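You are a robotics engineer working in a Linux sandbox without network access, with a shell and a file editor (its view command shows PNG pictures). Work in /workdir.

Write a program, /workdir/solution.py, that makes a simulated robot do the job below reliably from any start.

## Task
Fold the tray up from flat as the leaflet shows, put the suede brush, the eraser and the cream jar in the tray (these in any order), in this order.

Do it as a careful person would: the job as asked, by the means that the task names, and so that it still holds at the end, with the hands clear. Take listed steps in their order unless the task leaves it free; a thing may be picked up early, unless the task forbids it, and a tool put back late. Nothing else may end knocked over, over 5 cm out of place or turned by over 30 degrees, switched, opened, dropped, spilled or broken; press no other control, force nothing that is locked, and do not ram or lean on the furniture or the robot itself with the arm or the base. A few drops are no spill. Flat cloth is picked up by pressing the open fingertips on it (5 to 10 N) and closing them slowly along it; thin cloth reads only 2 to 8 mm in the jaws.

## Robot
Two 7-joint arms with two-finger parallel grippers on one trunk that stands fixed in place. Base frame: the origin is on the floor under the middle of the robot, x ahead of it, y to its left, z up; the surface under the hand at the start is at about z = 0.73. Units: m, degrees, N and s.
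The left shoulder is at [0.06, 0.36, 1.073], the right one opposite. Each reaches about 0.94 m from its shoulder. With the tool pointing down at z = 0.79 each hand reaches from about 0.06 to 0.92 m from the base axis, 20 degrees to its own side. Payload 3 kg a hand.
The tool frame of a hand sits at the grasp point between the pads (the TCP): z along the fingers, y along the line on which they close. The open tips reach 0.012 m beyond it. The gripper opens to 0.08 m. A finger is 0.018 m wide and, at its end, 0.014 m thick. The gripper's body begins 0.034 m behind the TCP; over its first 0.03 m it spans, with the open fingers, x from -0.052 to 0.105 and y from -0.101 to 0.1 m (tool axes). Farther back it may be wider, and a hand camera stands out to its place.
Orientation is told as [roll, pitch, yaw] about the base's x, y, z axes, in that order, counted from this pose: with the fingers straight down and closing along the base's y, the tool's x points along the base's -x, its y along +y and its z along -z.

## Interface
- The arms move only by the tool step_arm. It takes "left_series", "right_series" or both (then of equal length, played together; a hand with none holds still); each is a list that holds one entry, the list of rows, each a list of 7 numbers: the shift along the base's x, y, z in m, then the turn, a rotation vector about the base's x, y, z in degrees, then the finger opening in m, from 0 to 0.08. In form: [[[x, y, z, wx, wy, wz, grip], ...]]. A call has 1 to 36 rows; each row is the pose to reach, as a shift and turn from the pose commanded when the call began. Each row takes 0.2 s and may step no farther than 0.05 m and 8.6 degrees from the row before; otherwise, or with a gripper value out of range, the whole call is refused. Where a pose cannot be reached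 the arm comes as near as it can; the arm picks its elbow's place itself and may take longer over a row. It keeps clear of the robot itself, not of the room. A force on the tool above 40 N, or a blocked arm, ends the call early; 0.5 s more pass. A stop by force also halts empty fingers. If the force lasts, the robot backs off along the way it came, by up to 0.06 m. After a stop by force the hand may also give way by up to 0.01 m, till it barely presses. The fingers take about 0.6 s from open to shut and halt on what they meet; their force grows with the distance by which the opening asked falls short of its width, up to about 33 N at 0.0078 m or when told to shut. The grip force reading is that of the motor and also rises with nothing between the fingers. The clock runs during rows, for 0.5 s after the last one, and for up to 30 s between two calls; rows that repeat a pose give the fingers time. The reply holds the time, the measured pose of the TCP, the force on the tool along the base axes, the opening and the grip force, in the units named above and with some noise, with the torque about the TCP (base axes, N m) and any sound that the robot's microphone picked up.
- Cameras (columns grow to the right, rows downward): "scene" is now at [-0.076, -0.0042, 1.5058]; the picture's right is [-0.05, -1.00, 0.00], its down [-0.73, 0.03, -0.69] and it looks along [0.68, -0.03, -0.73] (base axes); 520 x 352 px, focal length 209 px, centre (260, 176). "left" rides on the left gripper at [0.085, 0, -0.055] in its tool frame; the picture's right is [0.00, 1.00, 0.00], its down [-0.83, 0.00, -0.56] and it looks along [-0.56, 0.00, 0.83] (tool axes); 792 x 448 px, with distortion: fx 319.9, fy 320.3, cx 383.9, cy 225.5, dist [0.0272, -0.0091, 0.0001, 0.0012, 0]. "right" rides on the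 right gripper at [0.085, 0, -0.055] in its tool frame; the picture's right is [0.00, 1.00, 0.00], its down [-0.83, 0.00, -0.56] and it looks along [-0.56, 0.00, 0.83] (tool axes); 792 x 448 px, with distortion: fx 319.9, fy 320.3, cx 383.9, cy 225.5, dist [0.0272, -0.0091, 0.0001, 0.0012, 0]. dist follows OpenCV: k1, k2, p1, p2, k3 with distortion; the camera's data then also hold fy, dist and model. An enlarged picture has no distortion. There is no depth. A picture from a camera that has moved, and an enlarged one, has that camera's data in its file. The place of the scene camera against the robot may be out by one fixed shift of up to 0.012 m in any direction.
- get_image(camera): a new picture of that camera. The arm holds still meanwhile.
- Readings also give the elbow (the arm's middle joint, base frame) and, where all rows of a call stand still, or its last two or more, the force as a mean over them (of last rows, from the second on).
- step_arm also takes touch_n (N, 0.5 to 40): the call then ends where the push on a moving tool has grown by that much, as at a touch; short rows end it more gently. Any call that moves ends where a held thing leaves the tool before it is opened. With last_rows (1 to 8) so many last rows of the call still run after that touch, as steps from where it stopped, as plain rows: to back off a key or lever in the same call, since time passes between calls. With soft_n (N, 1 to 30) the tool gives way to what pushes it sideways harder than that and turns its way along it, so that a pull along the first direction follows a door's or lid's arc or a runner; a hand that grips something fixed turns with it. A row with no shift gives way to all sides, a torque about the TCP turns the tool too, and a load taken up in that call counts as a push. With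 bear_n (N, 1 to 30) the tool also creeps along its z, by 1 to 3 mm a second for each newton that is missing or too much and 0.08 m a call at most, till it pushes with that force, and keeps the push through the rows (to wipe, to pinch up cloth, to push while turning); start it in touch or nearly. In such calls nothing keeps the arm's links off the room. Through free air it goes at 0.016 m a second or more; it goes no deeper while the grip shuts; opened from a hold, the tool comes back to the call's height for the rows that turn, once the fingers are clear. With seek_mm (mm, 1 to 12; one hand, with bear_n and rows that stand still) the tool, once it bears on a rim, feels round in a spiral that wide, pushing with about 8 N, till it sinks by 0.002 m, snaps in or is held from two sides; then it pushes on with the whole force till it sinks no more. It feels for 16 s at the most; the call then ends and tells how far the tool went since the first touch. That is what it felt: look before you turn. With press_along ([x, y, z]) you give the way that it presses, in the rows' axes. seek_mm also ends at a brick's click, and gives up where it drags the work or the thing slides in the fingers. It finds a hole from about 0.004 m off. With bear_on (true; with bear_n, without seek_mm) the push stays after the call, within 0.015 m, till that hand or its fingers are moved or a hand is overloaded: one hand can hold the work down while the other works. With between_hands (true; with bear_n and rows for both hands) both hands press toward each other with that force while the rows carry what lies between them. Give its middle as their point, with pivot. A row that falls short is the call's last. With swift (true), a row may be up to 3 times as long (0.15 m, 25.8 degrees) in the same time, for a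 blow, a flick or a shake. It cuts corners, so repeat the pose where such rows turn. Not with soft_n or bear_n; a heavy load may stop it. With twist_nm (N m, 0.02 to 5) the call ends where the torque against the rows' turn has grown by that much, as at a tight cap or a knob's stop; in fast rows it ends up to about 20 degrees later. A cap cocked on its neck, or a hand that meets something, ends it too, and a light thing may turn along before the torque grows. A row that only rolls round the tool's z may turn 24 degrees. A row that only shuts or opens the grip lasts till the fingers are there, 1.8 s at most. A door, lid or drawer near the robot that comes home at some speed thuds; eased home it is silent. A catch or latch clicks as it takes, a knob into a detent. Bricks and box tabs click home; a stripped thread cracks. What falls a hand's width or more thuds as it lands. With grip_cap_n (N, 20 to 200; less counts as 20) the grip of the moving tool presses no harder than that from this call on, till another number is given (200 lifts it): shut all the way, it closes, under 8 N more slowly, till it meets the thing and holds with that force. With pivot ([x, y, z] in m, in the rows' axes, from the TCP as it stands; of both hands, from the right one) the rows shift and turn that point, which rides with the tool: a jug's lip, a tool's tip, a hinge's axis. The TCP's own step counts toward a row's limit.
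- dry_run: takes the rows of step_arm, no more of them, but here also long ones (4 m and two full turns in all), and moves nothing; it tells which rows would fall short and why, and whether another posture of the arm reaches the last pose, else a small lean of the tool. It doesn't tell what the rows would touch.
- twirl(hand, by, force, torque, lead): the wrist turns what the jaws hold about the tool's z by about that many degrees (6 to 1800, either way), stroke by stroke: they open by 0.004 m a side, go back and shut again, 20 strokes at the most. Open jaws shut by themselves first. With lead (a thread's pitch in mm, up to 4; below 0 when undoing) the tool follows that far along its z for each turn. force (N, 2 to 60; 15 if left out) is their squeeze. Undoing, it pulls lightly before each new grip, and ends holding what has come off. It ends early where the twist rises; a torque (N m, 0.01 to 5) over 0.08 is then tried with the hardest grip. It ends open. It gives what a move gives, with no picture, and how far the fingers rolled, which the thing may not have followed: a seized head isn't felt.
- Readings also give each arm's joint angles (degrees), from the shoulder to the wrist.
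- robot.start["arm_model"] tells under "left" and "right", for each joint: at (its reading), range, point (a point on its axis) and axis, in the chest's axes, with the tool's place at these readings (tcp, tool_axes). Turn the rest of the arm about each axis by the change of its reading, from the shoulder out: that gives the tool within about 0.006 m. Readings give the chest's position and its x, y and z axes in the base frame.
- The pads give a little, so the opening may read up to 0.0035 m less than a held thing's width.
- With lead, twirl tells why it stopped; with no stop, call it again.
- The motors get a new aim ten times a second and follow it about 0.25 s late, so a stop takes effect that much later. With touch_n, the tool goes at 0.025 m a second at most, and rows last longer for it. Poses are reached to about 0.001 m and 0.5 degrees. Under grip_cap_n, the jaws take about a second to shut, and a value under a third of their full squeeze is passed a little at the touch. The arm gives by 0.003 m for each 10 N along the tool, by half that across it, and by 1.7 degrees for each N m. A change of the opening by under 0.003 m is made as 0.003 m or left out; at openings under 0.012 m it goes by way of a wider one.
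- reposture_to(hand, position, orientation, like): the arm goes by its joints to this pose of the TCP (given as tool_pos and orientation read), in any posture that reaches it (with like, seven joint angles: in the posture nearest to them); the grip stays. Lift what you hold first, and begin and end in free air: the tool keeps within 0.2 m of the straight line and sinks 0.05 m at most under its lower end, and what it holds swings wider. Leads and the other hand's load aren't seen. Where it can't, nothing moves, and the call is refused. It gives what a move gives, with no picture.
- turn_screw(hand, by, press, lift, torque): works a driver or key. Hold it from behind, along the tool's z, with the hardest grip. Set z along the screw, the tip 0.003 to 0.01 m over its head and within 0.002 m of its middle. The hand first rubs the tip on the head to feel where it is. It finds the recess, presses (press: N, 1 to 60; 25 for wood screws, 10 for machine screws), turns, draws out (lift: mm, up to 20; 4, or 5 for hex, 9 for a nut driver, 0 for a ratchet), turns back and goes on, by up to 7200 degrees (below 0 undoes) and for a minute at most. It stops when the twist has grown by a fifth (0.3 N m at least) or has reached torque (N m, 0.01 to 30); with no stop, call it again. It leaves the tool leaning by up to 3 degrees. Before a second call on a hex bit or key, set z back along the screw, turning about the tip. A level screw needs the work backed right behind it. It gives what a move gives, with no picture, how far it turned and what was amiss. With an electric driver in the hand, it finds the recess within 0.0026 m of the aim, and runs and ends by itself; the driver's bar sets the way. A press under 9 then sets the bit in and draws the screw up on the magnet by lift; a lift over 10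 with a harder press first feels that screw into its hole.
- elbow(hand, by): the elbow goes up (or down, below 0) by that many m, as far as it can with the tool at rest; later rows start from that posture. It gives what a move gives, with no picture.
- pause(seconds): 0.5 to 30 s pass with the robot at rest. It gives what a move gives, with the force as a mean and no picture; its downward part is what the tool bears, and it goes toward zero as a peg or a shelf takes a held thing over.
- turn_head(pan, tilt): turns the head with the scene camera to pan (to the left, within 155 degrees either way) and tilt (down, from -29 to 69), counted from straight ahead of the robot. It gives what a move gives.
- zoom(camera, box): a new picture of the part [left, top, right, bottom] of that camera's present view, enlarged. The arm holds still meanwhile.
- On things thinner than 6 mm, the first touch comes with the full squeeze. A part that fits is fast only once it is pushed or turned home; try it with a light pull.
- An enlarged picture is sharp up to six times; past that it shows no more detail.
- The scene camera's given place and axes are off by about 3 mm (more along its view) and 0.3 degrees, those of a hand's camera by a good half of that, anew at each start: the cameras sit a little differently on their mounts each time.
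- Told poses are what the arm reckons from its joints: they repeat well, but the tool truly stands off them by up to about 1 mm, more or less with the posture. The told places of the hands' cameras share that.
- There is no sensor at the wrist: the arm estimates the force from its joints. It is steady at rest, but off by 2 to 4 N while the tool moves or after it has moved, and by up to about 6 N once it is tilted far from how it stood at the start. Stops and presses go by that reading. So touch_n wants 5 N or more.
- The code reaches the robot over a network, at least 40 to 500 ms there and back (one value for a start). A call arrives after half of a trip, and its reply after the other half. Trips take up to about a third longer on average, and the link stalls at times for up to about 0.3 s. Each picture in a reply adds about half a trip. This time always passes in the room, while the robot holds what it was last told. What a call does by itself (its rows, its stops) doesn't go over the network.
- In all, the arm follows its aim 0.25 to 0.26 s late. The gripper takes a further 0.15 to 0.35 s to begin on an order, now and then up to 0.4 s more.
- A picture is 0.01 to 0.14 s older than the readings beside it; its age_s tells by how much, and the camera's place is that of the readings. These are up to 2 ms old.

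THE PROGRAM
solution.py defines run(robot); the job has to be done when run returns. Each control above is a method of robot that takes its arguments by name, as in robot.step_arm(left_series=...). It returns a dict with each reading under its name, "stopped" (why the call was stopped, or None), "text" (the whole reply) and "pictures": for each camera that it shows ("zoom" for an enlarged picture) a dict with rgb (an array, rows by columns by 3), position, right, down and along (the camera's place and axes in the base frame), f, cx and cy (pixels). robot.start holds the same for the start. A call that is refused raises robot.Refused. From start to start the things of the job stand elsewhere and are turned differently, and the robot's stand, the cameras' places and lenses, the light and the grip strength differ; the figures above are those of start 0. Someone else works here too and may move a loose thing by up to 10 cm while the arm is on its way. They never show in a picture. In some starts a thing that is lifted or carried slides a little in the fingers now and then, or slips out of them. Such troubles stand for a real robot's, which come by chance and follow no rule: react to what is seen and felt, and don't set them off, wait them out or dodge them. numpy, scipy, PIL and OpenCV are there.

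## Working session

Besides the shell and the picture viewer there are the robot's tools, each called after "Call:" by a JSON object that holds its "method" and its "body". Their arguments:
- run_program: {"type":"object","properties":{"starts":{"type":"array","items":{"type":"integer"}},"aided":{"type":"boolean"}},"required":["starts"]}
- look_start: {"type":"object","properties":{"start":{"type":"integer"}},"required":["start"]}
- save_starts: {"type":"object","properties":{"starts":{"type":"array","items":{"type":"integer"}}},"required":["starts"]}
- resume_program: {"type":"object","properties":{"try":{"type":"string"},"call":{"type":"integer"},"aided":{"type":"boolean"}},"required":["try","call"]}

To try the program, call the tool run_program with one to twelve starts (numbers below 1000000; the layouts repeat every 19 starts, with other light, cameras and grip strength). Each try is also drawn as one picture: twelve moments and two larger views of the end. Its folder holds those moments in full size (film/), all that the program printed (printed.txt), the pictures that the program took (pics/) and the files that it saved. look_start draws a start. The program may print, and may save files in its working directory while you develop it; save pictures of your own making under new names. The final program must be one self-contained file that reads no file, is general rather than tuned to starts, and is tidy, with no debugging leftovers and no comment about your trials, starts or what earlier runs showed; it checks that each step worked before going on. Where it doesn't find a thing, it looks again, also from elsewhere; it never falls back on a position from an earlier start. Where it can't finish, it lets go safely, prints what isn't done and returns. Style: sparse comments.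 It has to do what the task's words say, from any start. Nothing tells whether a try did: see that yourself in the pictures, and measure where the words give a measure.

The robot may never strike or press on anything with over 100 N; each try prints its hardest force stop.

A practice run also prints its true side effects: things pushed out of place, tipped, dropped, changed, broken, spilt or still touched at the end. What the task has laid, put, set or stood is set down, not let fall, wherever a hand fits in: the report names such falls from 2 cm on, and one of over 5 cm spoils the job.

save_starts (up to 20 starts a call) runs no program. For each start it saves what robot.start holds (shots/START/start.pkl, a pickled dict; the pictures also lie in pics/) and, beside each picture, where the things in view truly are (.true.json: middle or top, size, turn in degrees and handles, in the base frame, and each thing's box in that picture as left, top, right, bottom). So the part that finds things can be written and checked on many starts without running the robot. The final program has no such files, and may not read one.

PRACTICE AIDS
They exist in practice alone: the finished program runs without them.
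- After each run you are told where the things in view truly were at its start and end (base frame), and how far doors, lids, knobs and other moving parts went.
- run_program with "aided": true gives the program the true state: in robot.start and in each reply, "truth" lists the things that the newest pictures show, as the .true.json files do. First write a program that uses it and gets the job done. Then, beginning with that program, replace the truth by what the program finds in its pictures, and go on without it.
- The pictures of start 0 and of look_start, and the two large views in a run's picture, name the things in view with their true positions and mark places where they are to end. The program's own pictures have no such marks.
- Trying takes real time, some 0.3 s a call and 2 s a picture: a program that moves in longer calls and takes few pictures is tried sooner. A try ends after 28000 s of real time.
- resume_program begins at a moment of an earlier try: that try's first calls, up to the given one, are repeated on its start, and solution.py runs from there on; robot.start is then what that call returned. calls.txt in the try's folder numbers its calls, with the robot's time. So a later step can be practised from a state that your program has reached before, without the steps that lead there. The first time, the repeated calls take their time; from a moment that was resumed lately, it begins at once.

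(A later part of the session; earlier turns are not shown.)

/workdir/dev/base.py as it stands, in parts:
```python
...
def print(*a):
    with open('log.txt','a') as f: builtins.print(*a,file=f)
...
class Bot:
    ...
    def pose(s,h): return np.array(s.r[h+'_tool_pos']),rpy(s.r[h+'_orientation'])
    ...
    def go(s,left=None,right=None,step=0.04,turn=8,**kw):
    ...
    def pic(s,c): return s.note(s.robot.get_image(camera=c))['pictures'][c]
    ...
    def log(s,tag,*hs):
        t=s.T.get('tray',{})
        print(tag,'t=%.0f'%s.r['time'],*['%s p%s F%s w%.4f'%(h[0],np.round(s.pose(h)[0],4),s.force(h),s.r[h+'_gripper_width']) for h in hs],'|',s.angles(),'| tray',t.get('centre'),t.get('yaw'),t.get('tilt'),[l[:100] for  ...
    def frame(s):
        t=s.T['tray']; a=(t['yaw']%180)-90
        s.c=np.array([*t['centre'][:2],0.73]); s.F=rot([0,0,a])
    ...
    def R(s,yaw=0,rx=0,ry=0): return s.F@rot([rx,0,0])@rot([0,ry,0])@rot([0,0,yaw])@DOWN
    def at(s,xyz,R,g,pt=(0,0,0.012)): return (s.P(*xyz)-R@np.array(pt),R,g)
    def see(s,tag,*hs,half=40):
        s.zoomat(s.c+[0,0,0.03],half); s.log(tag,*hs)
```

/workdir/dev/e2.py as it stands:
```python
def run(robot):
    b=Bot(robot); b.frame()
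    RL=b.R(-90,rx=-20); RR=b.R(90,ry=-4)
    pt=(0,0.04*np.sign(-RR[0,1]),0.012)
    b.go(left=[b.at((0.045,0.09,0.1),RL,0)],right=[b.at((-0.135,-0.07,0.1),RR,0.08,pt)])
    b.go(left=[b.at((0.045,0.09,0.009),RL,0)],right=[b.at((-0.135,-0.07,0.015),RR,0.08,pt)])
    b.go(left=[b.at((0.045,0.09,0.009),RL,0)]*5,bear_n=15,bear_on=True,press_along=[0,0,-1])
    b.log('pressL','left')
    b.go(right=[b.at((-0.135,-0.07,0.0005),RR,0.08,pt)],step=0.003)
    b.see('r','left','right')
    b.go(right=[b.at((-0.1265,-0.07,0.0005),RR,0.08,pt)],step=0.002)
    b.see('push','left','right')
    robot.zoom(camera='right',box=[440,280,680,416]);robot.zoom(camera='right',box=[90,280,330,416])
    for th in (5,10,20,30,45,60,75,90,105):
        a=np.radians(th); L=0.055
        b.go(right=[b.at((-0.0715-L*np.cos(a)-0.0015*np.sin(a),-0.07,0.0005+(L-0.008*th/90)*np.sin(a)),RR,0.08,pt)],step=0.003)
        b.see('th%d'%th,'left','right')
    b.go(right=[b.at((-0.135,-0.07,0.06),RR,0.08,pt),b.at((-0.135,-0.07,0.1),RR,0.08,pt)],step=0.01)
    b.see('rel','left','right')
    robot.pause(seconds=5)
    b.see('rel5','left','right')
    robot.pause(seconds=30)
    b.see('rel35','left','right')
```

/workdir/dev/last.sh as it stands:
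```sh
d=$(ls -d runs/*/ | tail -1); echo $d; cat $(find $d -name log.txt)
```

Call:
{"method": "run_program", "body": {"starts": [11], "aided": true}}

```text
start 11: the program ran to its end; ended at 64 s after 33 calls; force stops 0; side effects: care tray is still touched; picture: runs/007_start11/film.png
truly, at the start (base frame, m): tray middle [0.686, 0.22, 0.731], turned -89.0 degrees; suede brush middle [0.738, -0.285, 0.755], turned -26.0 degrees; tray inside top [0.69, 0.22, 0.733], turned -89.0 degrees; eraser middle [0.778, -0.215, 0.75], turned -37.0 degrees; cream jar middle [0.821, -0.139, 0.76], turned -30.0 degrees; tray front wall middle [0.586, 0.217, 0.731], turned to 0.0 degrees (shut 90.0, open 0.0); tray left front ear middle [0.584, 0.359, 0.731], turned to 0.0 degrees (shut 90.0, open 0.0); tray left outer wall middle [0.683, 0.362, 0.731], turned to 0.0 degrees (shut 90.0, open 0.0); tray left wall top middle [0.682, 0.395, 0.731], turned to 0.0 degrees (shut 90.0, open 0.0); tray right front ear middle [0.591, 0.075, 0.731], turned to 0.0 degrees (shut 90.0, open 0.0); tray left inner wall middle [0.681, 0.426, 0.731], turned to 0.0 degrees (shut 90.0, open 0.0); tray right outer wall middle [0.69, 0.077, 0.731], turned to 0.0 degrees (shut 90.0, open 0.0); tray back wall middle [0.787, 0.222, 0.731], turned to 0.0 degrees (shut 90.0, open 0.0); tray left back ear middle [0.782, 0.364, 0.731], turned to 0.0 degrees (shut 90.0, open 0.0); tray right wall top middle [0.691, 0.045, 0.731], turned to 0.0 degrees (shut 90.0, open 0.0); small black work board middle [0.775, -0.219, 0.735], turned -30.0 degrees
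truly, at the end (base frame, m): tray middle [0.689, 0.22, 0.731], turned -88.0 degrees; tray inside top [0.693, 0.22, 0.733], turned -88.0 degrees; eraser middle [0.778, -0.215, 0.75], turned -37.0 degrees; cream jar middle [0.821, -0.139, 0.76], turned -30.0 degrees; tray left outer wall middle [0.685, 0.362, 0.732], turned to 0.0 degrees (shut 90.0, open 0.0); tray left back ear middle [0.784, 0.365, 0.732], turned to 0.0 degrees (shut 90.0, open 0.0); tray left wall top middle [0.684, 0.395, 0.732], turned to -0.0 degrees (shut 90.0, open 0.0); tray back wall middle [0.789, 0.223, 0.732], turned to 0.0 degrees (shut 90.0, open 0.0); tray left inner wall middle [0.683, 0.427, 0.732], turned to -0.0 degrees (shut 90.0, open 0.0); tray front wall middle [0.588, 0.217, 0.732], turned to 0.4 degrees (shut 90.0, open 0.0); tray right front ear middle [0.593, 0.075, 0.732], turned to 0.0 degrees (shut 90.0, open 0.0); tray left front ear middle [0.585, 0.359, 0.732], turned to 0.0 degrees (shut 90.0, open 0.0); tray right outer wall middle [0.693, 0.077, 0.732], turned to -0.0 degrees (shut 90.0, open 0.0); tray right wall top middle [0.693, 0.045, 0.732], turned to 0.0 degrees (shut 90.0, open 0.0); tray right inner wall middle [0.694, 0.013, 0.732], turned to -0.0 degrees (shut 90.0, open 0.0); tray right back ear middle [0.792, 0.081, 0.732], turned to -0.0 degrees (shut 90.0, open 0.0)
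truly, parts that move: tray front wall turns from 90 (shut) to 0 (open) degrees: 0 at the start, 0 to 0.4 on the way, 0.4 at the end; tray left front ear turns from 90 (shut) to 0 (open) degrees: 0 at the start, 0 to 0 on the way, 0 at the end; tray left outer wall turns from 90 (shut) to 0 (open) degrees: 0 at the start, 0 to 0 on the way, 0 at the end; tray left wall top turns from 90 (shut) to 0 (open) degrees: 0 at the start, 0 to 0 on the way, -0 at the end; tray right front ear turns from 90 (shut) to 0 (open) degrees: 0 at the start, 0 to 0 on the way, 0 at the end; tray left inner wall turns from 90 (shut) to 0 (open) degrees: 0 at the start, 0 to 0 on the way, -0 at the end; tray right outer wall turns from 90 (shut) to 0 (open) degrees: 0 at the start, 0 to 0 on the way, -0 at the end; tray back wall turns from 90 (shut) to 0 (open) degrees: 0 at the start, 0 to 0 on the way, 0 at the end
```

```bash
cd /workdir; dev/last.sh
```

```text
runs/007_start11/
pressL t=7 l p[0.7302 0.3147 0.7473] F[-3.8 -1.8 14.4] w0.0000 |  | tray [0.687, 0.22, 0.731] -89.0 0 
r t=10 l p[0.7302 0.3147 0.7473] F[-3.8 -1.7 14.5] w0.0000 r p[0.5917 0.1482 0.7455] F[-1.1  0.4  2.9] w0.0800 |  | tray [0.687, 0.22, 0.731] -89.0 0 
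push t=11 l p[0.7303 0.3147 0.7473] F[-3.2 -1.8 14.2] w0.0000 r p[0.5989 0.1476 0.7456] F[-3.3 -0.3  2.3] w0.0800 |  | tray [0.688, 0.22, 0.731] -89.0 0 
th5 t=13 l p[0.7306 0.3148 0.7473] F[-3.  -1.7 14.5] w0.0000 r p[0.6001 0.1486 0.7509] F[-0.9 -0.4  1.7] w0.0800 |  | tray [0.688, 0.22, 0.731] -88.0 0 
th10 t=14 l p[0.7306 0.3148 0.7473] F[-3.5 -1.6 14.8] w0.0000 r p[0.6003 0.1483 0.7553] F[-1.3  0.1  0.9] w0.0800 |  | tray [0.688, 0.22, 0.731] -88.0 0 
th20 t=15 l p[0.7306 0.3148 0.7473] F[-3.7 -1.9 14.3] w0.0000 r p[0.6026 0.1477 0.7633] F[-2.3 -0.2  0.1] w0.0800 |  | tray [0.688, 0.22, 0.731] -88.0 0 
th30 t=16 l p[0.7306 0.3148 0.7473] F[-3.7 -1.8 14.5] w0.0000 r p[0.6064 0.1485 0.7715] F[-1.5  0.5 -0.5] w0.0800 |  | tray [0.688, 0.22, 0.731] -88.0 0 
th45 t=18 l p[0.7307 0.3148 0.7473] F[-3.5 -1.8 14.3] w0.0000 r p[0.615  0.1486 0.781 ] F[-0.5 -0.4 -0.7] w0.0800 |  | tray [0.688, 0.22, 0.731] -88.0 0 
th60 t=20 l p[0.7307 0.3148 0.7473] F[-3.6 -1.8 14.4] w0.0000 r p[0.6261 0.1484 0.7883] F[-0.2  0.1 -0.2] w0.0800 |  | tray [0.688, 0.22, 0.731] -88.0 0 
th75 t=21 l p[0.7307 0.3148 0.7473] F[-3.3 -1.9 14.1] w0.0000 r p[0.6396 0.1487 0.7917] F[0.8 0.3 0.7] w0.0800 |  | tray [0.688, 0.22, 0.731] -88.0 0 
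th90 t=23 l p[0.7307 0.3145 0.7473] F[-3.2 -1.7 13.9] w0.0000 r p[0.6529 0.1485 0.7917] F[1.1 0.6 1.2] w0.0800 |  | tray [0.688, 0.22, 0.731] -88.0 0 
th105 t=24 l p[0.7307 0.3145 0.7473] F[-3.4 -1.7 14.5] w0.0000 r p[0.6677 0.1488 0.7898] F[ 0.1 -0.9  1.5] w0.0800 |  | tray [0.688, 0.22, 0.731] -88.0 0 
rel t=28 l p[0.7307 0.3145 0.7473] F[-1.9 -2.1 15.3] w0.0000 r p[0.5911 0.147  0.8447] F[-1.6  0.3  0.8] w0.0800 |  | tray [0.688, 0.22, 0.731] -88.0 0 
rel5 t=28 l p[0.7307 0.3145 0.7473] F[-1.9 -2.1 15.3] w0.0000 r p[0.5911 0.147  0.8447] F[-1.6  0.3  0.8] w0.0800 |  | tray [0.688, 0.22, 0.731] -88.0 0 
rel35 t=28 l p[0.7307 0.3145 0.7473] F[-1.9 -2.1 15.3] w0.0000 r p[0.5911 0.147  0.8447] F[-1.6  0.3  0.8] w0.0800 |  | tray [0.689, 0.22, 0.731] -88.0 0 
```

```bash
cd /workdir; cat > dev/sheet.py <<'E'
import sys,glob,cv2,numpy as np,os
# usage: sheet.py [run] cols width [indices...]
a=sys.argv[1:]
d=sorted(glob.glob('runs/*/'))[-1] if a[0]=='-' else glob.glob('runs/'+a[0]+'*/')[0]
cols=int(a[1]); w=int(a[2])
fs=sorted(glob.glob(d+'pics/*.png'))
fs=[f for f in fs if not os.path.basename(f).startswith('000')]
if len(a)>3:
    if ':' in a[3]: fs=fs[slice(*[int(x) if x else None for x in a[3].split(':')])]
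    else: fs=[fs[int(i)] for i in a[3:]]
ims=[]
for f in fs:
    im=cv2.imread(f); h=int(w*0.62); s=min(w/im.shape[1],h/im.shape[0])
    im=cv2.resize(im,None,fx=s,fy=s,interpolation=cv2.INTER_AREA); o=np.zeros((h,w,3),np.uint8); o[:im.shape[0],:im.shape[1]]=im[:h,:w]
    o=(255*(o/255.)**0.75).astype(np.uint8)
    cv2.putText(o,os.path.basename(f)[:-4],(3,14),0,0.45,(0,255,255),1); ims.append(o)
while len(ims)%cols: ims.append(ims[0]*0)
cv2.imwrite('dev/t.png',np.vstack([np.hstack(ims[i:i+cols]) for i in range(0,len(ims),cols)]))
print(d,len(fs))
E
python3 dev/sheet.py - 2 600 1:5
```

```text
runs/007_start11/ 4
```

View /workdir/dev/t.png

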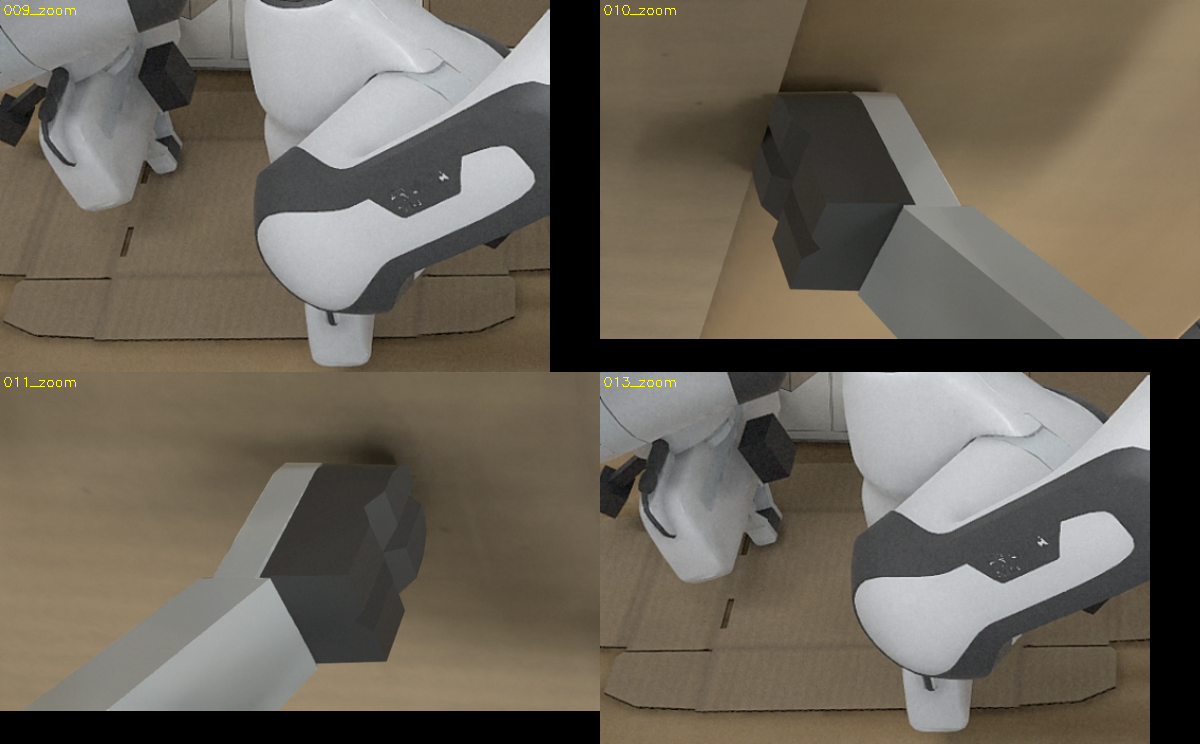

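```bash
cd /workdir; python3 - <<'E'
s=open('dev/e2.py').read()
s=s.replace("RL=b.R(-90,rx=-20)","RL=b.R(-90,rx=-12)").replace("0.045,0.09,0.1),RL,0)","0.04,0.08,0.1),RL,0.08)").replace("0.045,0.09,0.009),RL,0)","0.04,0.08,0.009),RL,0.08)").replace("bear_n=15","bear_n=25")
s=s.replace("-0.07,","-0.06,").replace("-0.1265","-0.125").replace("L=0.055","L=0.0535").replace("    robot.zoom(camera='right',box=[440,280,680,416]);robot.zoom(camera='right',box=[90,280,330,416])\n","")
s=s.replace("(5,10,20,30,45,60,75,90,105)","(5,10,20,40,60,90,105)").replace("    robot.pause(seconds=5)\n    b.see('rel5','left','right')\n","")
open('dev/e2.py','w').write(s)
E
cat dev/base.py dev/e2.py > solution.py
```

```text
(no output)
```

Call:
{"method": "run_program", "body": {"starts": [11], "aided": true}}

```text
start 11: the program ran to its end; ended at 55 s after 25 calls; force stops 0; side effects: care tray is still touched; care tray back is still touched; picture: runs/008_start11/film.png
truly, at the start (base frame, m): tray middle [0.686, 0.22, 0.731], turned -89.0 degrees; suede brush middle [0.738, -0.285, 0.755], turned -26.0 degrees; tray inside top [0.69, 0.22, 0.733], turned -89.0 degrees; eraser middle [0.778, -0.215, 0.75], turned -37.0 degrees; cream jar middle [0.821, -0.139, 0.76], turned -30.0 degrees; tray front wall middle [0.586, 0.217, 0.731], turned to 0.0 degrees (shut 90.0, open 0.0); tray left front ear middle [0.584, 0.359, 0.731], turned to 0.0 degrees (shut 90.0, open 0.0); tray left outer wall middle [0.683, 0.362, 0.731], turned to 0.0 degrees (shut 90.0, open 0.0); tray left wall top middle [0.682, 0.395, 0.731], turned to 0.0 degrees (shut 90.0, open 0.0); tray right front ear middle [0.591, 0.075, 0.731], turned to 0.0 degrees (shut 90.0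, open 0.0); tray left inner wall middle [0.681, 0.426, 0.731], turned to 0.0 degrees (shut 90.0, open 0.0); tray right outer wall middle [0.69, 0.077, 0.731], turned to 0.0 degrees (shut 90.0, open 0.0); tray back wall middle [0.787, 0.222, 0.731], turned to 0.0 degrees (shut 90.0, open 0.0); tray left back ear middle [0.782, 0.364, 0.731], turned to 0.0 degrees (shut 90.0, open 0.0); tray right wall top middle [0.691, 0.045, 0.731], turned to 0.0 degrees (shut 90.0, open 0.0); small black work board middle [0.775, -0.219, 0.735], turned -30.0 degrees
truly, at the end (base frame, m): tray middle [0.689, 0.22, 0.731], turned -88.0 degrees; tray inside top [0.693, 0.22, 0.733], turned -88.0 degrees; eraser middle [0.778, -0.215, 0.75], turned -37.0 degrees; cream jar middle [0.821, -0.139, 0.76], turned -30.0 degrees; tray left outer wall middle [0.685, 0.362, 0.732], turned to 0.0 degrees (shut 90.0, open 0.0); tray left back ear middle [0.784, 0.365, 0.732], turned to 0.0 degrees (shut 90.0, open 0.0); tray left wall top middle [0.684, 0.395, 0.732], turned to -0.0 degrees (shut 90.0, open 0.0); tray back wall middle [0.79, 0.223, 0.731], turned to -0.0 degrees (shut 90.0, open 0.0); tray front wall middle [0.588, 0.217, 0.732], turned to 1.3 degrees (shut 90.0, open 0.0); tray left inner wall middle [0.683, 0.426, 0.732], turned to -0.0 degrees (shut 90.0, open 0.0); tray right front ear middle [0.594, 0.075, 0.732], turned to 0.0 degrees (shut 90.0, open 0.0); tray left front ear middle [0.586, 0.359, 0.732], turned to 0.0 degrees (shut 90.0, open 0.0); tray right outer wall middle [0.693, 0.077, 0.732], turned to -0.0 degrees (shut 90.0, open 0.0); tray right wall top middle [0.694, 0.045, 0.732], turned to 0.0 degrees (shut 90.0, open 0.0); tray right inner wall middle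 [0.695, 0.013, 0.732], turned to -0.0 degrees (shut 90.0, open 0.0); tray right back ear middle [0.792, 0.08, 0.732], turned to 0.0 degrees (shut 90.0, open 0.0)
truly, parts that move: tray front wall turns from 90 (shut) to 0 (open) degrees: 0 at the start, 0 to 1.3 on the way, 1.3 at the end; tray left front ear turns from 90 (shut) to 0 (open) degrees: 0 at the start, 0 to 0 on the way, 0 at the end; tray left outer wall turns from 90 (shut) to 0 (open) degrees: 0 at the start, 0 to 0 on the way, 0 at the end; tray left wall top turns from 90 (shut) to 0 (open) degrees: 0 at the start, 0 to 0 on the way, -0 at the end; tray right front ear turns from 90 (shut) to 0 (open) degrees: 0 at the start, 0 to 0 on the way, 0 at the end; tray left inner wall turns from 90 (shut) to 0 (open) degrees: 0 at the start, 0 to 0 on the way, -0 at the end; tray right outer wall turns from 90 (shut) to 0 (open) degrees: 0 at the start, 0 to 0 on the way, -0 at the end; tray back wall turns from 90 (shut) to 0 (open) degrees: 0 at the start, 0 to 0 on the way, -0 at the end
```

```bash
cd /workdir; dev/last.sh
```

```text
runs/008_start11/
pressL t=6 l p[0.7258 0.3031 0.7465] F[-11.1  -0.7  26.6] w0.0800 |  | tray [0.687, 0.22, 0.731] -89.0 0 
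r t=8 l p[0.7259 0.3031 0.7465] F[-10.   -0.8  24.6] w0.0800 r p[0.5909 0.1578 0.7458] F[-0.8 -0.3  1.8] w0.0800 |  | tray [0.687, 0.22, 0.731] -89.0 0 
push t=10 l p[0.7266 0.3032 0.7464] F[-7.5 -1.1 25.5] w0.0800 r p[0.5994 0.1579 0.7454] F[-3.5 -1.5  2.7] w0.0800 |  | tray [0.688, 0.22, 0.731] -88.0 0 
th5 t=11 l p[0.7269 0.3032 0.7464] F[-6.2 -1.3 23.7] w0.0800 r p[0.6012 0.1574 0.75  ] F[-0.7 -0.5  1.2] w0.0800 | fw=1 | tray [0.689, 0.22, 0.731] -88.0 0 
th10 t=12 l p[0.7269 0.3032 0.7464] F[-6.1 -1.3 23.8] w0.0800 r p[0.6008 0.1587 0.7548] F[-0.3 -0.7  2.1] w0.0800 | fw=1 | tray [0.689, 0.22, 0.731] -88.0 0 
th20 t=13 l p[0.727  0.3032 0.7464] F[-6.1 -1.3 23.9] w0.0800 r p[0.6041 0.1579 0.7634] F[-0.2 -1.2  1.8] w0.0800 | fw=1 | tray [0.689, 0.22, 0.731] -88.0 0 
th40 t=15 l p[0.727  0.3032 0.7464] F[-5.9 -1.4 23.9] w0.0800 r p[0.6123 0.1581 0.7774] F[-1.3 -0.7  0.6] w0.0800 | fw=1 | tray [0.689, 0.22, 0.731] -88.0 0 
th60 t=16 l p[0.727  0.3032 0.7464] F[-6.  -1.2 23.9] w0.0800 r p[0.6257 0.1587 0.7872] F[-0.1 -0.2 -0.3] w0.0800 | fw=1 | tray [0.689, 0.22, 0.731] -88.0 0 
th90 t=19 l p[0.7271 0.3032 0.7464] F[-6.3 -1.3 24.2] w0.0800 r p[0.6526 0.1586 0.791 ] F[ 1.   0.2 -0.3] w0.0800 | fw=1 | tray [0.689, 0.22, 0.731] -88.0 0 
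th105 t=21 l p[0.7271 0.3032 0.7464] F[-5.8 -1.3 23.9] w0.0800 r p[0.6664 0.1591 0.7885] F[ 1.4  0.2 -0.4] w0.0800 | fw=1 | tray [0.689, 0.22, 0.731] -88.0 0 
rel t=24 l p[0.7271 0.3032 0.7464] F[-5.7 -1.2 23.8] w0.0800 r p[0.5913 0.1577 0.8446] F[-0.7 -1.6  0.4] w0.0800 | fw=1 | tray [0.689, 0.22, 0.731] -88.0 0 
rel35 t=24 l p[0.7271 0.3032 0.7464] F[-5.7 -1.2 23.8] w0.0800 r p[0.5913 0.1577 0.8446] F[-0.7 -1.6  0.4] w0.0800 | fw=1 | tray [0.689, 0.22, 0.731] -88.0 0 
```

```bash
cd /workdir; cat >> dev/base.py <<'E'
    def loc(s,h,pt=(0,0,0.012)):
        p,R=s.pose(h); return s.F.T@(p+R@np.array(pt)-s.c)
E
cat > dev/e2.py <<'E'
def run(robot):
    b=Bot(robot); b.frame()
    RL=b.R(-90,rx=-12); RR=b.R(90,ry=-4)
    pt=(0,0.04*np.sign(-RR[0,1]),0.012)
    b.go(left=[b.at((0.04,0.08,0.1),RL,0.08)],right=[b.at((-0.135,-0.06,0.1),RR,0.08,pt)])
    b.go(left=[b.at((0.04,0.08,0.009),RL,0.08)],right=[b.at((-0.135,-0.06,0.015),RR,0.08,pt)])
    b.go(left=[b.at((0.04,0.08,0.009),RL,0.08)]*5,bear_n=25,bear_on=True,press_along=[0,0,-1])
    b.log('pressL','left')
    b.go(right=[b.at((-0.133,-0.06,0.0005),RR,0.08,pt)],step=0.003)
    b.log('r','left','right')
    b.go(right=[b.cmd['right']]*5,bear_n=8,press_along=list(b.F[:,0]))
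    b.see('push','left','right'); print(b.loc('right',pt))
    for k in range(4):
        p,R,g=b.cmd['right']
        b.go(right=[(p+[0,0,0.005],R,g)],step=0.001,bear_n=8,press_along=list(b.F[:,0]))
        b.see('up','left','right'); print(b.loc('right',pt))
    x0=b.T['tray']['centre'][0]; b.frame()
    for th in (40,60,90,105):
        a=np.radians(th); L=0.056
        b.go(right=[b.at((-0.0715-L*np.cos(a)-0.0015*np.sin(a),-0.06,0.0005+(L-0.008*th/90)*np.sin(a)),RR,0.08,pt)],step=0.003)
        b.see('th%d'%th,'left','right')
    b.go(right=[b.at((-0.135,-0.06,0.06),RR,0.08,pt),b.at((-0.135,-0.06,0.1),RR,0.08,pt)],step=0.01)
    b.see('rel','left','right')
    robot.pause(seconds=30)
    b.see('rel35','left','right')
E
cat dev/base.py dev/e2.py > solution.py
```

```text
(no output)
```

Call:
{"method": "run_program", "body": {"starts": [11], "aided": true}}

```text
start 11: the program ran to its end; ended at 58 s after 26 calls; force stops 0; side effects: care tray is still touched; care tray back is still touched; picture: runs/009_start11/film.png
truly, at the start (base frame, m): tray middle [0.686, 0.22, 0.731], turned -89.0 degrees; suede brush middle [0.738, -0.285, 0.755], turned -26.0 degrees; tray inside top [0.69, 0.22, 0.733], turned -89.0 degrees; eraser middle [0.778, -0.215, 0.75], turned -37.0 degrees; cream jar middle [0.821, -0.139, 0.76], turned -30.0 degrees; tray front wall middle [0.586, 0.217, 0.731], turned to 0.0 degrees (shut 90.0, open 0.0); tray left front ear middle [0.584, 0.359, 0.731], turned to 0.0 degrees (shut 90.0, open 0.0); tray left outer wall middle [0.683, 0.362, 0.731], turned to 0.0 degrees (shut 90.0, open 0.0); tray left wall top middle [0.682, 0.395, 0.731], turned to 0.0 degrees (shut 90.0, open 0.0); tray right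 front ear middle [0.591, 0.075, 0.731], turned to 0.0 degrees (shut 90.0, open 0.0); tray left inner wall middle [0.681, 0.426, 0.731], turned to 0.0 degrees (shut 90.0, open 0.0); tray right outer wall middle [0.69, 0.077, 0.731], turned to 0.0 degrees (shut 90.0, open 0.0); tray back wall middle [0.787, 0.222, 0.731], turned to 0.0 degrees (shut 90.0, open 0.0); tray left back ear middle [0.782, 0.364, 0.731], turned to 0.0 degrees (shut 90.0, open 0.0); tray right wall top middle [0.691, 0.045, 0.731], turned to 0.0 degrees (shut 90.0, open 0.0); small black work board middle [0.775, -0.219, 0.735], turned -30.0 degrees
truly, at the end (base frame, m): tray middle [0.691, 0.22, 0.731], turned -88.0 degrees; tray inside top [0.695, 0.22, 0.733], turned -88.0 degrees; eraser middle [0.778, -0.215, 0.75], turned -37.0 degrees; cream jar middle [0.821, -0.139, 0.76], turned -30.0 degrees; tray left outer wall middle [0.686, 0.362, 0.732], turned to 0.0 degrees (shut 90.0, open 0.0); tray left back ear middle [0.785, 0.365, 0.732], turned to 0.0 degrees (shut 90.0, open 0.0); tray left wall top middle [0.685, 0.394, 0.732], turned to -0.0 degrees (shut 90.0, open 0.0); tray back wall middle [0.792, 0.223, 0.731], turned to -0.0 degrees (shut 90.0, open 0.0); tray front wall middle [0.59, 0.216, 0.732], turned to 0.8 degrees (shut 90.0, open 0.0); tray left inner wall middle [0.684, 0.426, 0.732], turned to -0.0 degrees (shut 90.0, open 0.0); tray right front ear middle [0.597, 0.074, 0.732], turned to 0.0 degrees (shut 90.0, open 0.0); tray left front ear middle [0.587, 0.358, 0.732], turned to 0.0 degrees (shut 90.0, open 0.0); tray right outer wall middle [0.696, 0.077, 0.732], turned to 0.0 degrees (shut 90.0, open 0.0); tray right wall top middle [0.697, 0.045, 0.732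], turned to -0.0 degrees (shut 90.0, open 0.0); tray right inner wall middle [0.699, 0.013, 0.732], turned to -0.0 degrees (shut 90.0, open 0.0); tray right back ear middle [0.795, 0.081, 0.732], turned to 0.0 degrees (shut 90.0, open 0.0)
truly, parts that move: tray front wall turns from 90 (shut) to 0 (open) degrees: 0 at the start, 0 to 2.4 on the way, 0.8 at the end; tray left front ear turns from 90 (shut) to 0 (open) degrees: 0 at the start, 0 to 0 on the way, 0 at the end; tray left outer wall turns from 90 (shut) to 0 (open) degrees: 0 at the start, 0 to 0 on the way, 0 at the end; tray left wall top turns from 90 (shut) to 0 (open) degrees: 0 at the start, 0 to 0 on the way, -0 at the end; tray right front ear turns from 90 (shut) to 0 (open) degrees: 0 at the start, 0 to 0 on the way, 0 at the end; tray left inner wall turns from 90 (shut) to 0 (open) degrees: 0 at the start, 0 to 0 on the way, -0 at the end; tray right outer wall turns from 90 (shut) to 0 (open) degrees: 0 at the start, 0 to 0 on the way, 0 at the end; tray back wall turns from 90 (shut) to 0 (open) degrees: 0 at the start, 0 to 0 on the way, -0 at the end
```

```bash
cd /workdir; dev/last.sh
```

```text
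runs/009_start11/
pressL t=6 l p[0.7256 0.3033 0.7462] F[-10.8  -0.9  25.1] w0.0800 |  | tray [0.687, 0.22, 0.731] -89.0 0 
r t=8 l p[0.7256 0.3033 0.7462] F[-10.7  -0.9  25.1] w0.0800 r p[0.5926 0.1578 0.7456] F[-1.2 -0.4  2.1] w0.0800 |  | tray [0.687, 0.22, 0.731] -89.0 0 
push t=9 l p[0.726  0.3034 0.7462] F[-8.6 -1.3 24.2] w0.0800 r p[0.5989 0.1584 0.7455] F[-3.8 -0.8  3.3] w0.0800 |  | tray [0.688, 0.22, 0.731] -88.0 0 
[-0.12727825 -0.06023258  0.00087545]
up t=11 l p[0.728  0.3037 0.7463] F[-4.2 -0.1 24.6] w0.0800 r p[0.6022 0.1578 0.7481] F[-6.2 -2.4  0.2] w0.0800 | fw=2 | tray [0.69, 0.22, 0.731] -88.0 0 
[-0.12401408 -0.06100918  0.00354392]
up t=12 l p[0.7283 0.3037 0.7463] F[-3.7 -0.4 24.4] w0.0800 r p[0.6096 0.158  0.7554] F[-0.2  0.2  2. ] w0.0800 | fw=1 | tray [0.691, 0.22, 0.731] -88.0 0 
[-0.11653579 -0.06075114  0.01063899]
up t=14 l p[0.7284 0.3037 0.7463] F[-3.8 -0.5 24.4] w0.0800 r p[0.6238 0.1588 0.7605] F[-0.8  0.3  1.6] w0.0800 | fw=1 | tray [0.691, 0.22, 0.731] -88.0 0 
[-0.10232399 -0.06019908  0.01573899]
up t=16 l p[0.7284 0.3037 0.7463] F[-3.3 -0.5 23.9] w0.0800 r p[0.6324 0.1582 0.7653] F[-1.4 -0.5  0.4] w0.0800 | fw=1 | tray [0.691, 0.22, 0.731] -88.0 0 
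[-0.09373578 -0.06094908  0.02053899]
th40 t=18 l p[0.7284 0.3037 0.7463] F[-3.5 -0.3 24.1] w0.0800 r p[0.6167 0.1568 0.7799] F[ 0.3 -0.5 -0.6] w0.0800 | fw=1 | tray [0.691, 0.22, 0.731] -88.0 0 
th60 t=20 l p[0.7284 0.3037 0.7463] F[-3.7 -0.4 24.4] w0.0800 r p[0.6309 0.1579 0.7896] F[-0.1 -0.1  0.3] w0.0800 | fw=1 | tray [0.691, 0.22, 0.731] -88.0 0 
th90 t=22 l p[0.7284 0.3037 0.7463] F[-3.6 -0.4 24.2] w0.0800 r p[0.6588 0.1585 0.7934] F[ 1.4 -0.1  0.8] w0.0800 | fw=1 | tray [0.691, 0.22, 0.731] -88.0 0 
th105 t=24 l p[0.7285 0.3037 0.7463] F[-3.8 -0.6 24.6] w0.0800 r p[0.6737 0.1588 0.7903] F[-0.1 -1.1  0.9] w0.0800 | fw=1 | tray [0.691, 0.22, 0.731] -88.0 0 
rel t=27 l p[0.7285 0.3036 0.7463] F[-3.1 -0.1 23.5] w0.0800 r p[0.5973 0.1562 0.8448] F[ 0.   0.8 -0.1] w0.0800 | fw=1 | tray [0.691, 0.22, 0.731] -88.0 0 
rel35 t=27 l p[0.7285 0.3036 0.7463] F[-3.1 -0.1 23.5] w0.0800 r p[0.5973 0.1562 0.8448] F[ 0.   0.8 -0.1] w0.0800 | fw=1 | tray [0.691, 0.22, 0.731] -88.0 0 
```

```bash
cd /workdir; cat > dev/e3.py <<'E'
def run(robot):
    b=Bot(robot); b.frame()
    RR=b.R(0,ry=12)
    b.go(left=[b.at((-0.2,0.05,0.15),b.R(0,ry=0),0)],right=[b.at((0.05,-0.25,0.15),RR,0.08)])
    b.go(right=[b.at((0.05,-0.0,0.1),RR,0.08),b.at((0.05,-0.0,0.009),RR,0.08)])
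    b.go(right=[b.cmd['right']]*5,bear_n=30,bear_on=True,press_along=[0,0,-1])
    b.log('press','right')
    for name,R,g,pt,z in (('side0',b.R(0),0,(-0.009,0,0.012),0.0),('side-10',b.R(0,ry=-6),0,(-0.009,0,0.012),0.0015),('side+10',b.R(0,ry=10),0,(-0.009,0,0.012),0.0),('pad2',b.R(-90,ry=-2.2),0.08,(0,-0.04,0.012),0.0003)):
        b.pic('left'); b.frame()
        b.go(left=[b.at((-0.137,0.03,0.02),R,g,pt)])
        b.go(left=[b.at((-0.137,0.03,z),R,g,pt)],step=0.004)
        b.log(name,'left','right'); print(b.loc('left',pt))
        b.go(left=[b.at((-0.125,0.03,z),R,g,pt)],step=0.002)
        b.pic('left');b.log(' push','left','right'); print(b.loc('left',pt))
        for k in (1,2,3):
            b.go(left=[b.at((-0.125+0.0007*k,0.03,z+0.004*k),R,g,pt)],step=0.002)
            b.pic('left');b.log(' up','left','right'); print(b.loc('left',pt))
        b.go(left=[b.at((-0.14,0.03,0.02),R,g,pt)],step=0.01)
        b.pic('left');b.log(' rel','left')
E
cat dev/base.py dev/e3.py > solution.py
```

```text
(no output)
```

Call:
{"method": "run_program", "body": {"starts": [11], "aided": true}}

```text
start 11: the program ran to its end; ended at 45 s after 55 calls; force stops 2, the hardest at 40 N; side effects: none; picture: runs/010_start11/film.png
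truly, at the start (base frame, m): tray middle [0.686, 0.22, 0.731], turned -89.0 degrees; suede brush middle [0.738, -0.285, 0.755], turned -26.0 degrees; tray inside top [0.69, 0.22, 0.733], turned -89.0 degrees; eraser middle [0.778, -0.215, 0.75], turned -37.0 degrees; cream jar middle [0.821, -0.139, 0.76], turned -30.0 degrees; tray front wall middle [0.586, 0.217, 0.731], turned to 0.0 degrees (shut 90.0, open 0.0); tray left front ear middle [0.584, 0.359, 0.731], turned to 0.0 degrees (shut 90.0, open 0.0); tray left outer wall middle [0.683, 0.362, 0.731], turned to 0.0 degrees (shut 90.0, open 0.0); tray left wall top middle [0.682, 0.395, 0.731], turned to 0.0 degrees (shut 90.0, open 0.0); tray right front ear middle [0.591, 0.075, 0.731], turned to 0.0 degrees (shut 90.0, open 0.0); tray left inner wall middle [0.681, 0.426, 0.731], turned to 0.0 degrees (shut 90.0, open 0.0); tray right outer wall middle [0.69, 0.077, 0.731], turned to 0.0 degrees (shut 90.0, open 0.0); tray back wall middle [0.787, 0.222, 0.731], turned to 0.0 degrees (shut 90.0, open 0.0); tray left back ear middle [0.782, 0.364, 0.731], turned to 0.0 degrees (shut 90.0, open 0.0); tray right wall top middle [0.691, 0.045, 0.731], turned to 0.0 degrees (shut 90.0, open 0.0); small black work board middle [0.775, -0.219, 0.735], turned -30.0 degrees
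truly, at the end (base frame, m): tray middle [0.699, 0.219, 0.732], turned -89.0 degrees; suede brush middle [0.738, -0.285, 0.755], turned -26.0 degrees; tray inside top [0.703, 0.219, 0.733], turned -89.0 degrees; eraser middle [0.778, -0.215, 0.75], turned -37.0 degrees; cream jar middle [0.821, -0.139, 0.76], turned -30.0 degrees; tray front wall middle [0.598, 0.218, 0.732], turned to -0.0 degrees (shut 90.0, open 0.0); tray left front ear middle [0.598, 0.36, 0.732], turned to 0.0 degrees (shut 90.0, open 0.0); tray right inner wall middle [0.701, 0.012, 0.732], turned to -0.0 degrees (shut 90.0, open 0.0); tray right wall top middle [0.7, 0.044, 0.732], turned to -0.0 degrees (shut 90.0, open 0.0); tray right outer wall middle [0.7, 0.076, 0.732], turned to 0.0 degrees (shut 90.0, open 0.0); tray right back ear middle [0.799, 0.078, 0.732], turned to 0.0 degrees (shut 90.0, open 0.0); tray left outer wall middle [0.697, 0.361, 0.732], turned to 0.0 degrees (shut 90.0, open 0.0); tray right front ear middle [0.601, 0.076, 0.732], turned to 0.0 degrees (shut 90.0, open 0.0); tray left inner wall middle [0.697, 0.426, 0.732], turned to -0.0 degrees (shut 90.0, open 0.0); tray back wall middle [0.799, 0.22, 0.732], turned to 0.0 degrees (shut 90.0, open 0.0); small black work board middle [0.775, -0.219, 0.735], turned -30.0 degrees
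truly, parts that move: tray front wall turns from 90 (shut) to 0 (open) degrees: 0 at the start, 0 to 0 on the way, -0 at the end; tray left front ear turns from 90 (shut) to 0 (open) degrees: 0 at the start, 0 to 0 on the way, 0 at the end; tray left outer wall turns from 90 (shut) to 0 (open) degrees: 0 at the start, 0 to 0 on the way, 0 at the end; tray left wall top turns from 90 (shut) to 0 (open) degrees: 0 at the start, 0 to 0 on the way, 0 at the end; tray right front ear turns from 90 (shut) to 0 (open) degrees: 0 at the start, 0 to 0 on the way, 0 at the end; tray left inner wall turns from 90 (shut) to 0 (open) degrees: 0 at the start, 0 to 0 on the way, -0 at the end; tray right outer wall turns from 90 (shut) to 0 (open) degrees: 0 at the start, 0 to 0 on the way, 0 at the end; tray back wall turns from 90 (shut) to 0 (open) degrees: 0 at the start, 0 to 0 on the way, 0 at the end
```

```bash
cd /workdir; dev/last.sh
```

```text
runs/010_start11/
  off right [ 0.003  -0.2314  0.1367] ['right hand out of reach, approached as far as the arm can: row 1 (row 1: the arm is stretched; short by 0.017 m and 0.0 degrees)']
press t=5 r p[ 0.7412 -0.0109  0.8577] F[-1.5 -0.2  2.3] w0.0800 |  | tray [0.686, 0.22, 0.731] -89.0 0 
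side0 t=8 l p[0.5396 0.2467 0.7423] F[ 0.2 -0.4  1.3] w0.0000 r p[ 0.7416 -0.0103  0.8428] F[-2.9  0.1  2.7] w0.0800 |  | tray [0.686, 0.22, 0.731] -89.0 0 
[-0.13693269  0.02923529  0.00028431]
  STOP stopped in row 6 (left hand): the force on the tool passed its limit at 40 N (the readings
 push t=10 l p[0.5472 0.2471 0.7422] F[-1.  -2.  -0.7] w0.0008 r p[ 0.7416 -0.0103  0.8428] F[-2.4  0.4  2.7] w0.0800 |  | tray [0.686, 0.22, 0.731] -89.0 0 ['stops so far: 1, the hardest at 40 N']
[-0.12932686  0.02951827  0.00018431]
 up t=11 l p[0.5522 0.2471 0.7459] F[-0.1 -1.9 -2.8] w0.0000 r p[ 0.7416 -0.0103  0.8429] F[-2.4  0.4  2.7] w0.0800 |  | tray [0.689, 0.22, 0.731] -89.0 0 ['stops so far: 1, the hardest at 40 N']
[-0.12432762  0.029431    0.00388431]
 up t=13 l p[0.5526 0.2476 0.75  ] F[-0.6 -1.1 -0.1] w0.0000 r p[ 0.7416 -0.0103  0.843 ] F[-2.4  0.4  2.7] w0.0800 |  | tray [0.689, 0.22, 0.731] -89.0 0 ['stops so far: 1, the hardest at 40 N']
[-0.12391895  0.02992395  0.00798431]
 up t=14 l p[0.5539 0.2476 0.7539] F[ 0.3 -1.2 -1.5] w0.0000 r p[ 0.7415 -0.0103  0.8429] F[-2.5  0.4  2.7] w0.0800 |  | tray [0.689, 0.22, 0.731] -89.0 0 ['stops so far: 1, the hardest at 40 N']
[-0.12261915  0.02990126  0.01188431]
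 rel t=15 l p[0.5366 0.2472 0.7623] F[-1.2 -0.7  0.5] w0.0000 |  | tray [0.689, 0.22, 0.731] -89.0 0 ['stops so far: 1, the hardest at 40 N']
side-10 t=17 l p[0.541  0.2478 0.7432] F[0.5 1.6 3.9] w0.0000 r p[ 0.7415 -0.0103  0.8429] F[-2.3  0.2  2.3] w0.0800 |  | tray [0.689, 0.22, 0.731] -89.0 0 ['stops so far: 1, the hardest at 40 N']
[-0.13730645  0.03037872  0.0021887 ]
  STOP stopped in row 4 (left hand): the force on the tool passed its limit at 40 N (the readings
 push t=19 l p[0.5447 0.2475 0.7431] F[ 0.1 -1.5  1. ] w0.0000 r p[ 0.7416 -0.0103  0.8429] F[-2.1  0.2  2.1] w0.0800 |  | tray [0.689, 0.22, 0.731] -89.0 0 ['stops so far: 2, the hardest at 40 N']
[-0.13361225  0.03001419  0.0020887 ]
 up t=20 l p[0.5539 0.2478 0.7466] F[-1.6 -2.   0.6] w0.0000 r p[ 0.7416 -0.0103  0.8429] F[-2.2  0.2  2.2] w0.0800 |  | tray [0.689, 0.22, 0.731] -89.0 0 ['stops so far: 2, the hardest at 40 N']
[-0.12438921  0.03015359  0.00560649]
 up t=22 l p[0.555  0.2478 0.7508] F[ 0.9 -2.2 -0.6] w0.0000 r p[ 0.7416 -0.0103  0.8429] F[-2.2  0.3  2.1] w0.0800 |  | tray [0.689, 0.22, 0.731] -89.0 0 ['stops so far: 2, the hardest at 40 N']
[-0.12328938  0.03013439  0.00980649]
 up t=23 l p[0.555  0.2478 0.7545] F[ 1.4 -2.  -0.8] w0.0000 r p[ 0.7416 -0.0103  0.8429] F[-2.2  0.3  2.2] w0.0800 |  | tray [0.689, 0.22, 0.731] -89.0 0 ['stops so far: 2, the hardest at 40 N']
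[-0.12328938  0.03013439  0.01350649]
 rel t=24 l p[0.5379 0.2477 0.7612] F[ 1.2 -0.4 -1.9] w0.0000 |  | tray [0.689, 0.22, 0.731] -89.0 0 ['stops so far: 2, the hardest at 40 N']
side+10 t=27 l p[0.5446 0.2474 0.7436] F[ 0.  -0.1  2. ] w0.0000 r p[ 0.7416 -0.0103  0.8429] F[-1.5 -0.2  2.4] w0.0800 |  | tray [0.689, 0.22, 0.731] -89.0 0 ['stops so far: 2, the hardest at 40 N']
[-0.13712049  0.0298504   0.00021955]
 push t=28 l p[0.5564 0.2475 0.7437] F[-0.9 -0.6  2.2] w0.0000 r p[ 0.7415 -0.0103  0.8429] F[-1.5 -0.3  2.6] w0.0800 |  | tray [0.693, 0.219, 0.732] -89.0 0 ['stops so far: 2, the hardest at 40 N']
[-0.12532055  0.02974445  0.00031955]
 up t=30 l p[0.5572 0.2475 0.7473] F[-0.4 -0.4  0.5] w0.0000 r p[ 0.7415 -0.0103  0.8429] F[-1.6 -0.4  2.6] w0.0800 |  | tray [0.694, 0.219, 0.732] -89.0 0 ['stops so far: 2, the hardest at 40 N']
[-0.12452073  0.02970954  0.00391964]
 up t=31 l p[0.5583 0.2477 0.7515] F[ 2.1 -0.6 -0.2] w0.0000 r p[ 0.7416 -0.0103  0.8429] F[-1.5 -0.4  2.5] w0.0800 |  | tray [0.694, 0.219, 0.732] -89.0 0 ['stops so far: 2, the hardest at 40 N']
[-0.1234174   0.02989031  0.00811964]
 up t=32 l p[0.5591 0.2478 0.7556] F[-1.2 -1.   0.1] w0.0000 r p[ 0.7416 -0.0103  0.8429] F[-1.5 -0.4  2.5] w0.0800 |  | tray [0.694, 0.219, 0.732] -89.0 0 ['stops so far: 2, the hardest at 40 N']
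[-0.12259244  0.02997626  0.01223149]
 rel t=33 l p[0.5416 0.2478 0.7636] F[ 0.3  0.1 -2.2] w0.0000 |  | tray [0.694, 0.219, 0.732] -89.0 0 ['stops so far: 2, the hardest at 40 N']
pad2 t=38 l p[0.596  0.2476 0.7441] F[-2.  -1.3  1.7] w0.0800 r p[ 0.7416 -0.0103  0.8428] F[-0.9 -0.4  2.5] w0.0800 |  | tray [0.694, 0.219, 0.732] -89.0 0 ['stops so far: 2, the hardest at 40 N']
[-0.13701929  0.03037498  0.00064231]
 push t=40 l p[0.6082 0.2476 0.7444] F[-0.1 -1.6  0. ] w0.0800 r p[ 0.7415 -0.0103  0.8429] F[-0.9 -0.4  2.6] w0.0800 |  | tray [0.698, 0.219, 0.732] -89.0 0 ['stops so far: 2, the hardest at 40 N']
[-0.12482114  0.03016206  0.00094231]
 up t=41 l p[0.6084 0.2476 0.7478] F[-0.6 -0.2 -0.9] w0.0800 r p[ 0.7416 -0.0103  0.8428] F[-0.8 -0.4  2.6] w0.0800 |  | tray [0.699, 0.219, 0.732] -89.0 0 ['stops so far: 2, the hardest at 40 N']
[-0.12459763  0.03015853  0.00427333]
 up t=42 l p[0.6095 0.2474 0.752 ] F[-0.7 -1.6 -0.8] w0.0800 r p[ 0.7416 -0.0103  0.8429] F[-0.9 -0.4  2.6] w0.0800 |  | tray [0.699, 0.219, 0.732] -89.0 0 ['stops so far: 2, the hardest at 40 N']
[-0.12350128  0.02993936  0.00847333]
 up t=44 l p[0.6102 0.2471 0.7564] F[-0.6 -2.7 -1.2] w0.0800 r p[ 0.7416 -0.0103  0.8429] F[-1.  -0.4  2.6] w0.0800 |  | tray [0.699, 0.219, 0.732] -89.0 0 ['stops so far: 2, the hardest at 40 N']
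[-0.12280663  0.02962719  0.01287333]
 rel t=44 l p[0.5934 0.2471 0.7637] F[ 0.4 -0.3 -0.3] w0.0800 |  | tray [0.699, 0.219, 0.732] -89.0 0 ['stops so far: 2, the hardest at 40 N']
```

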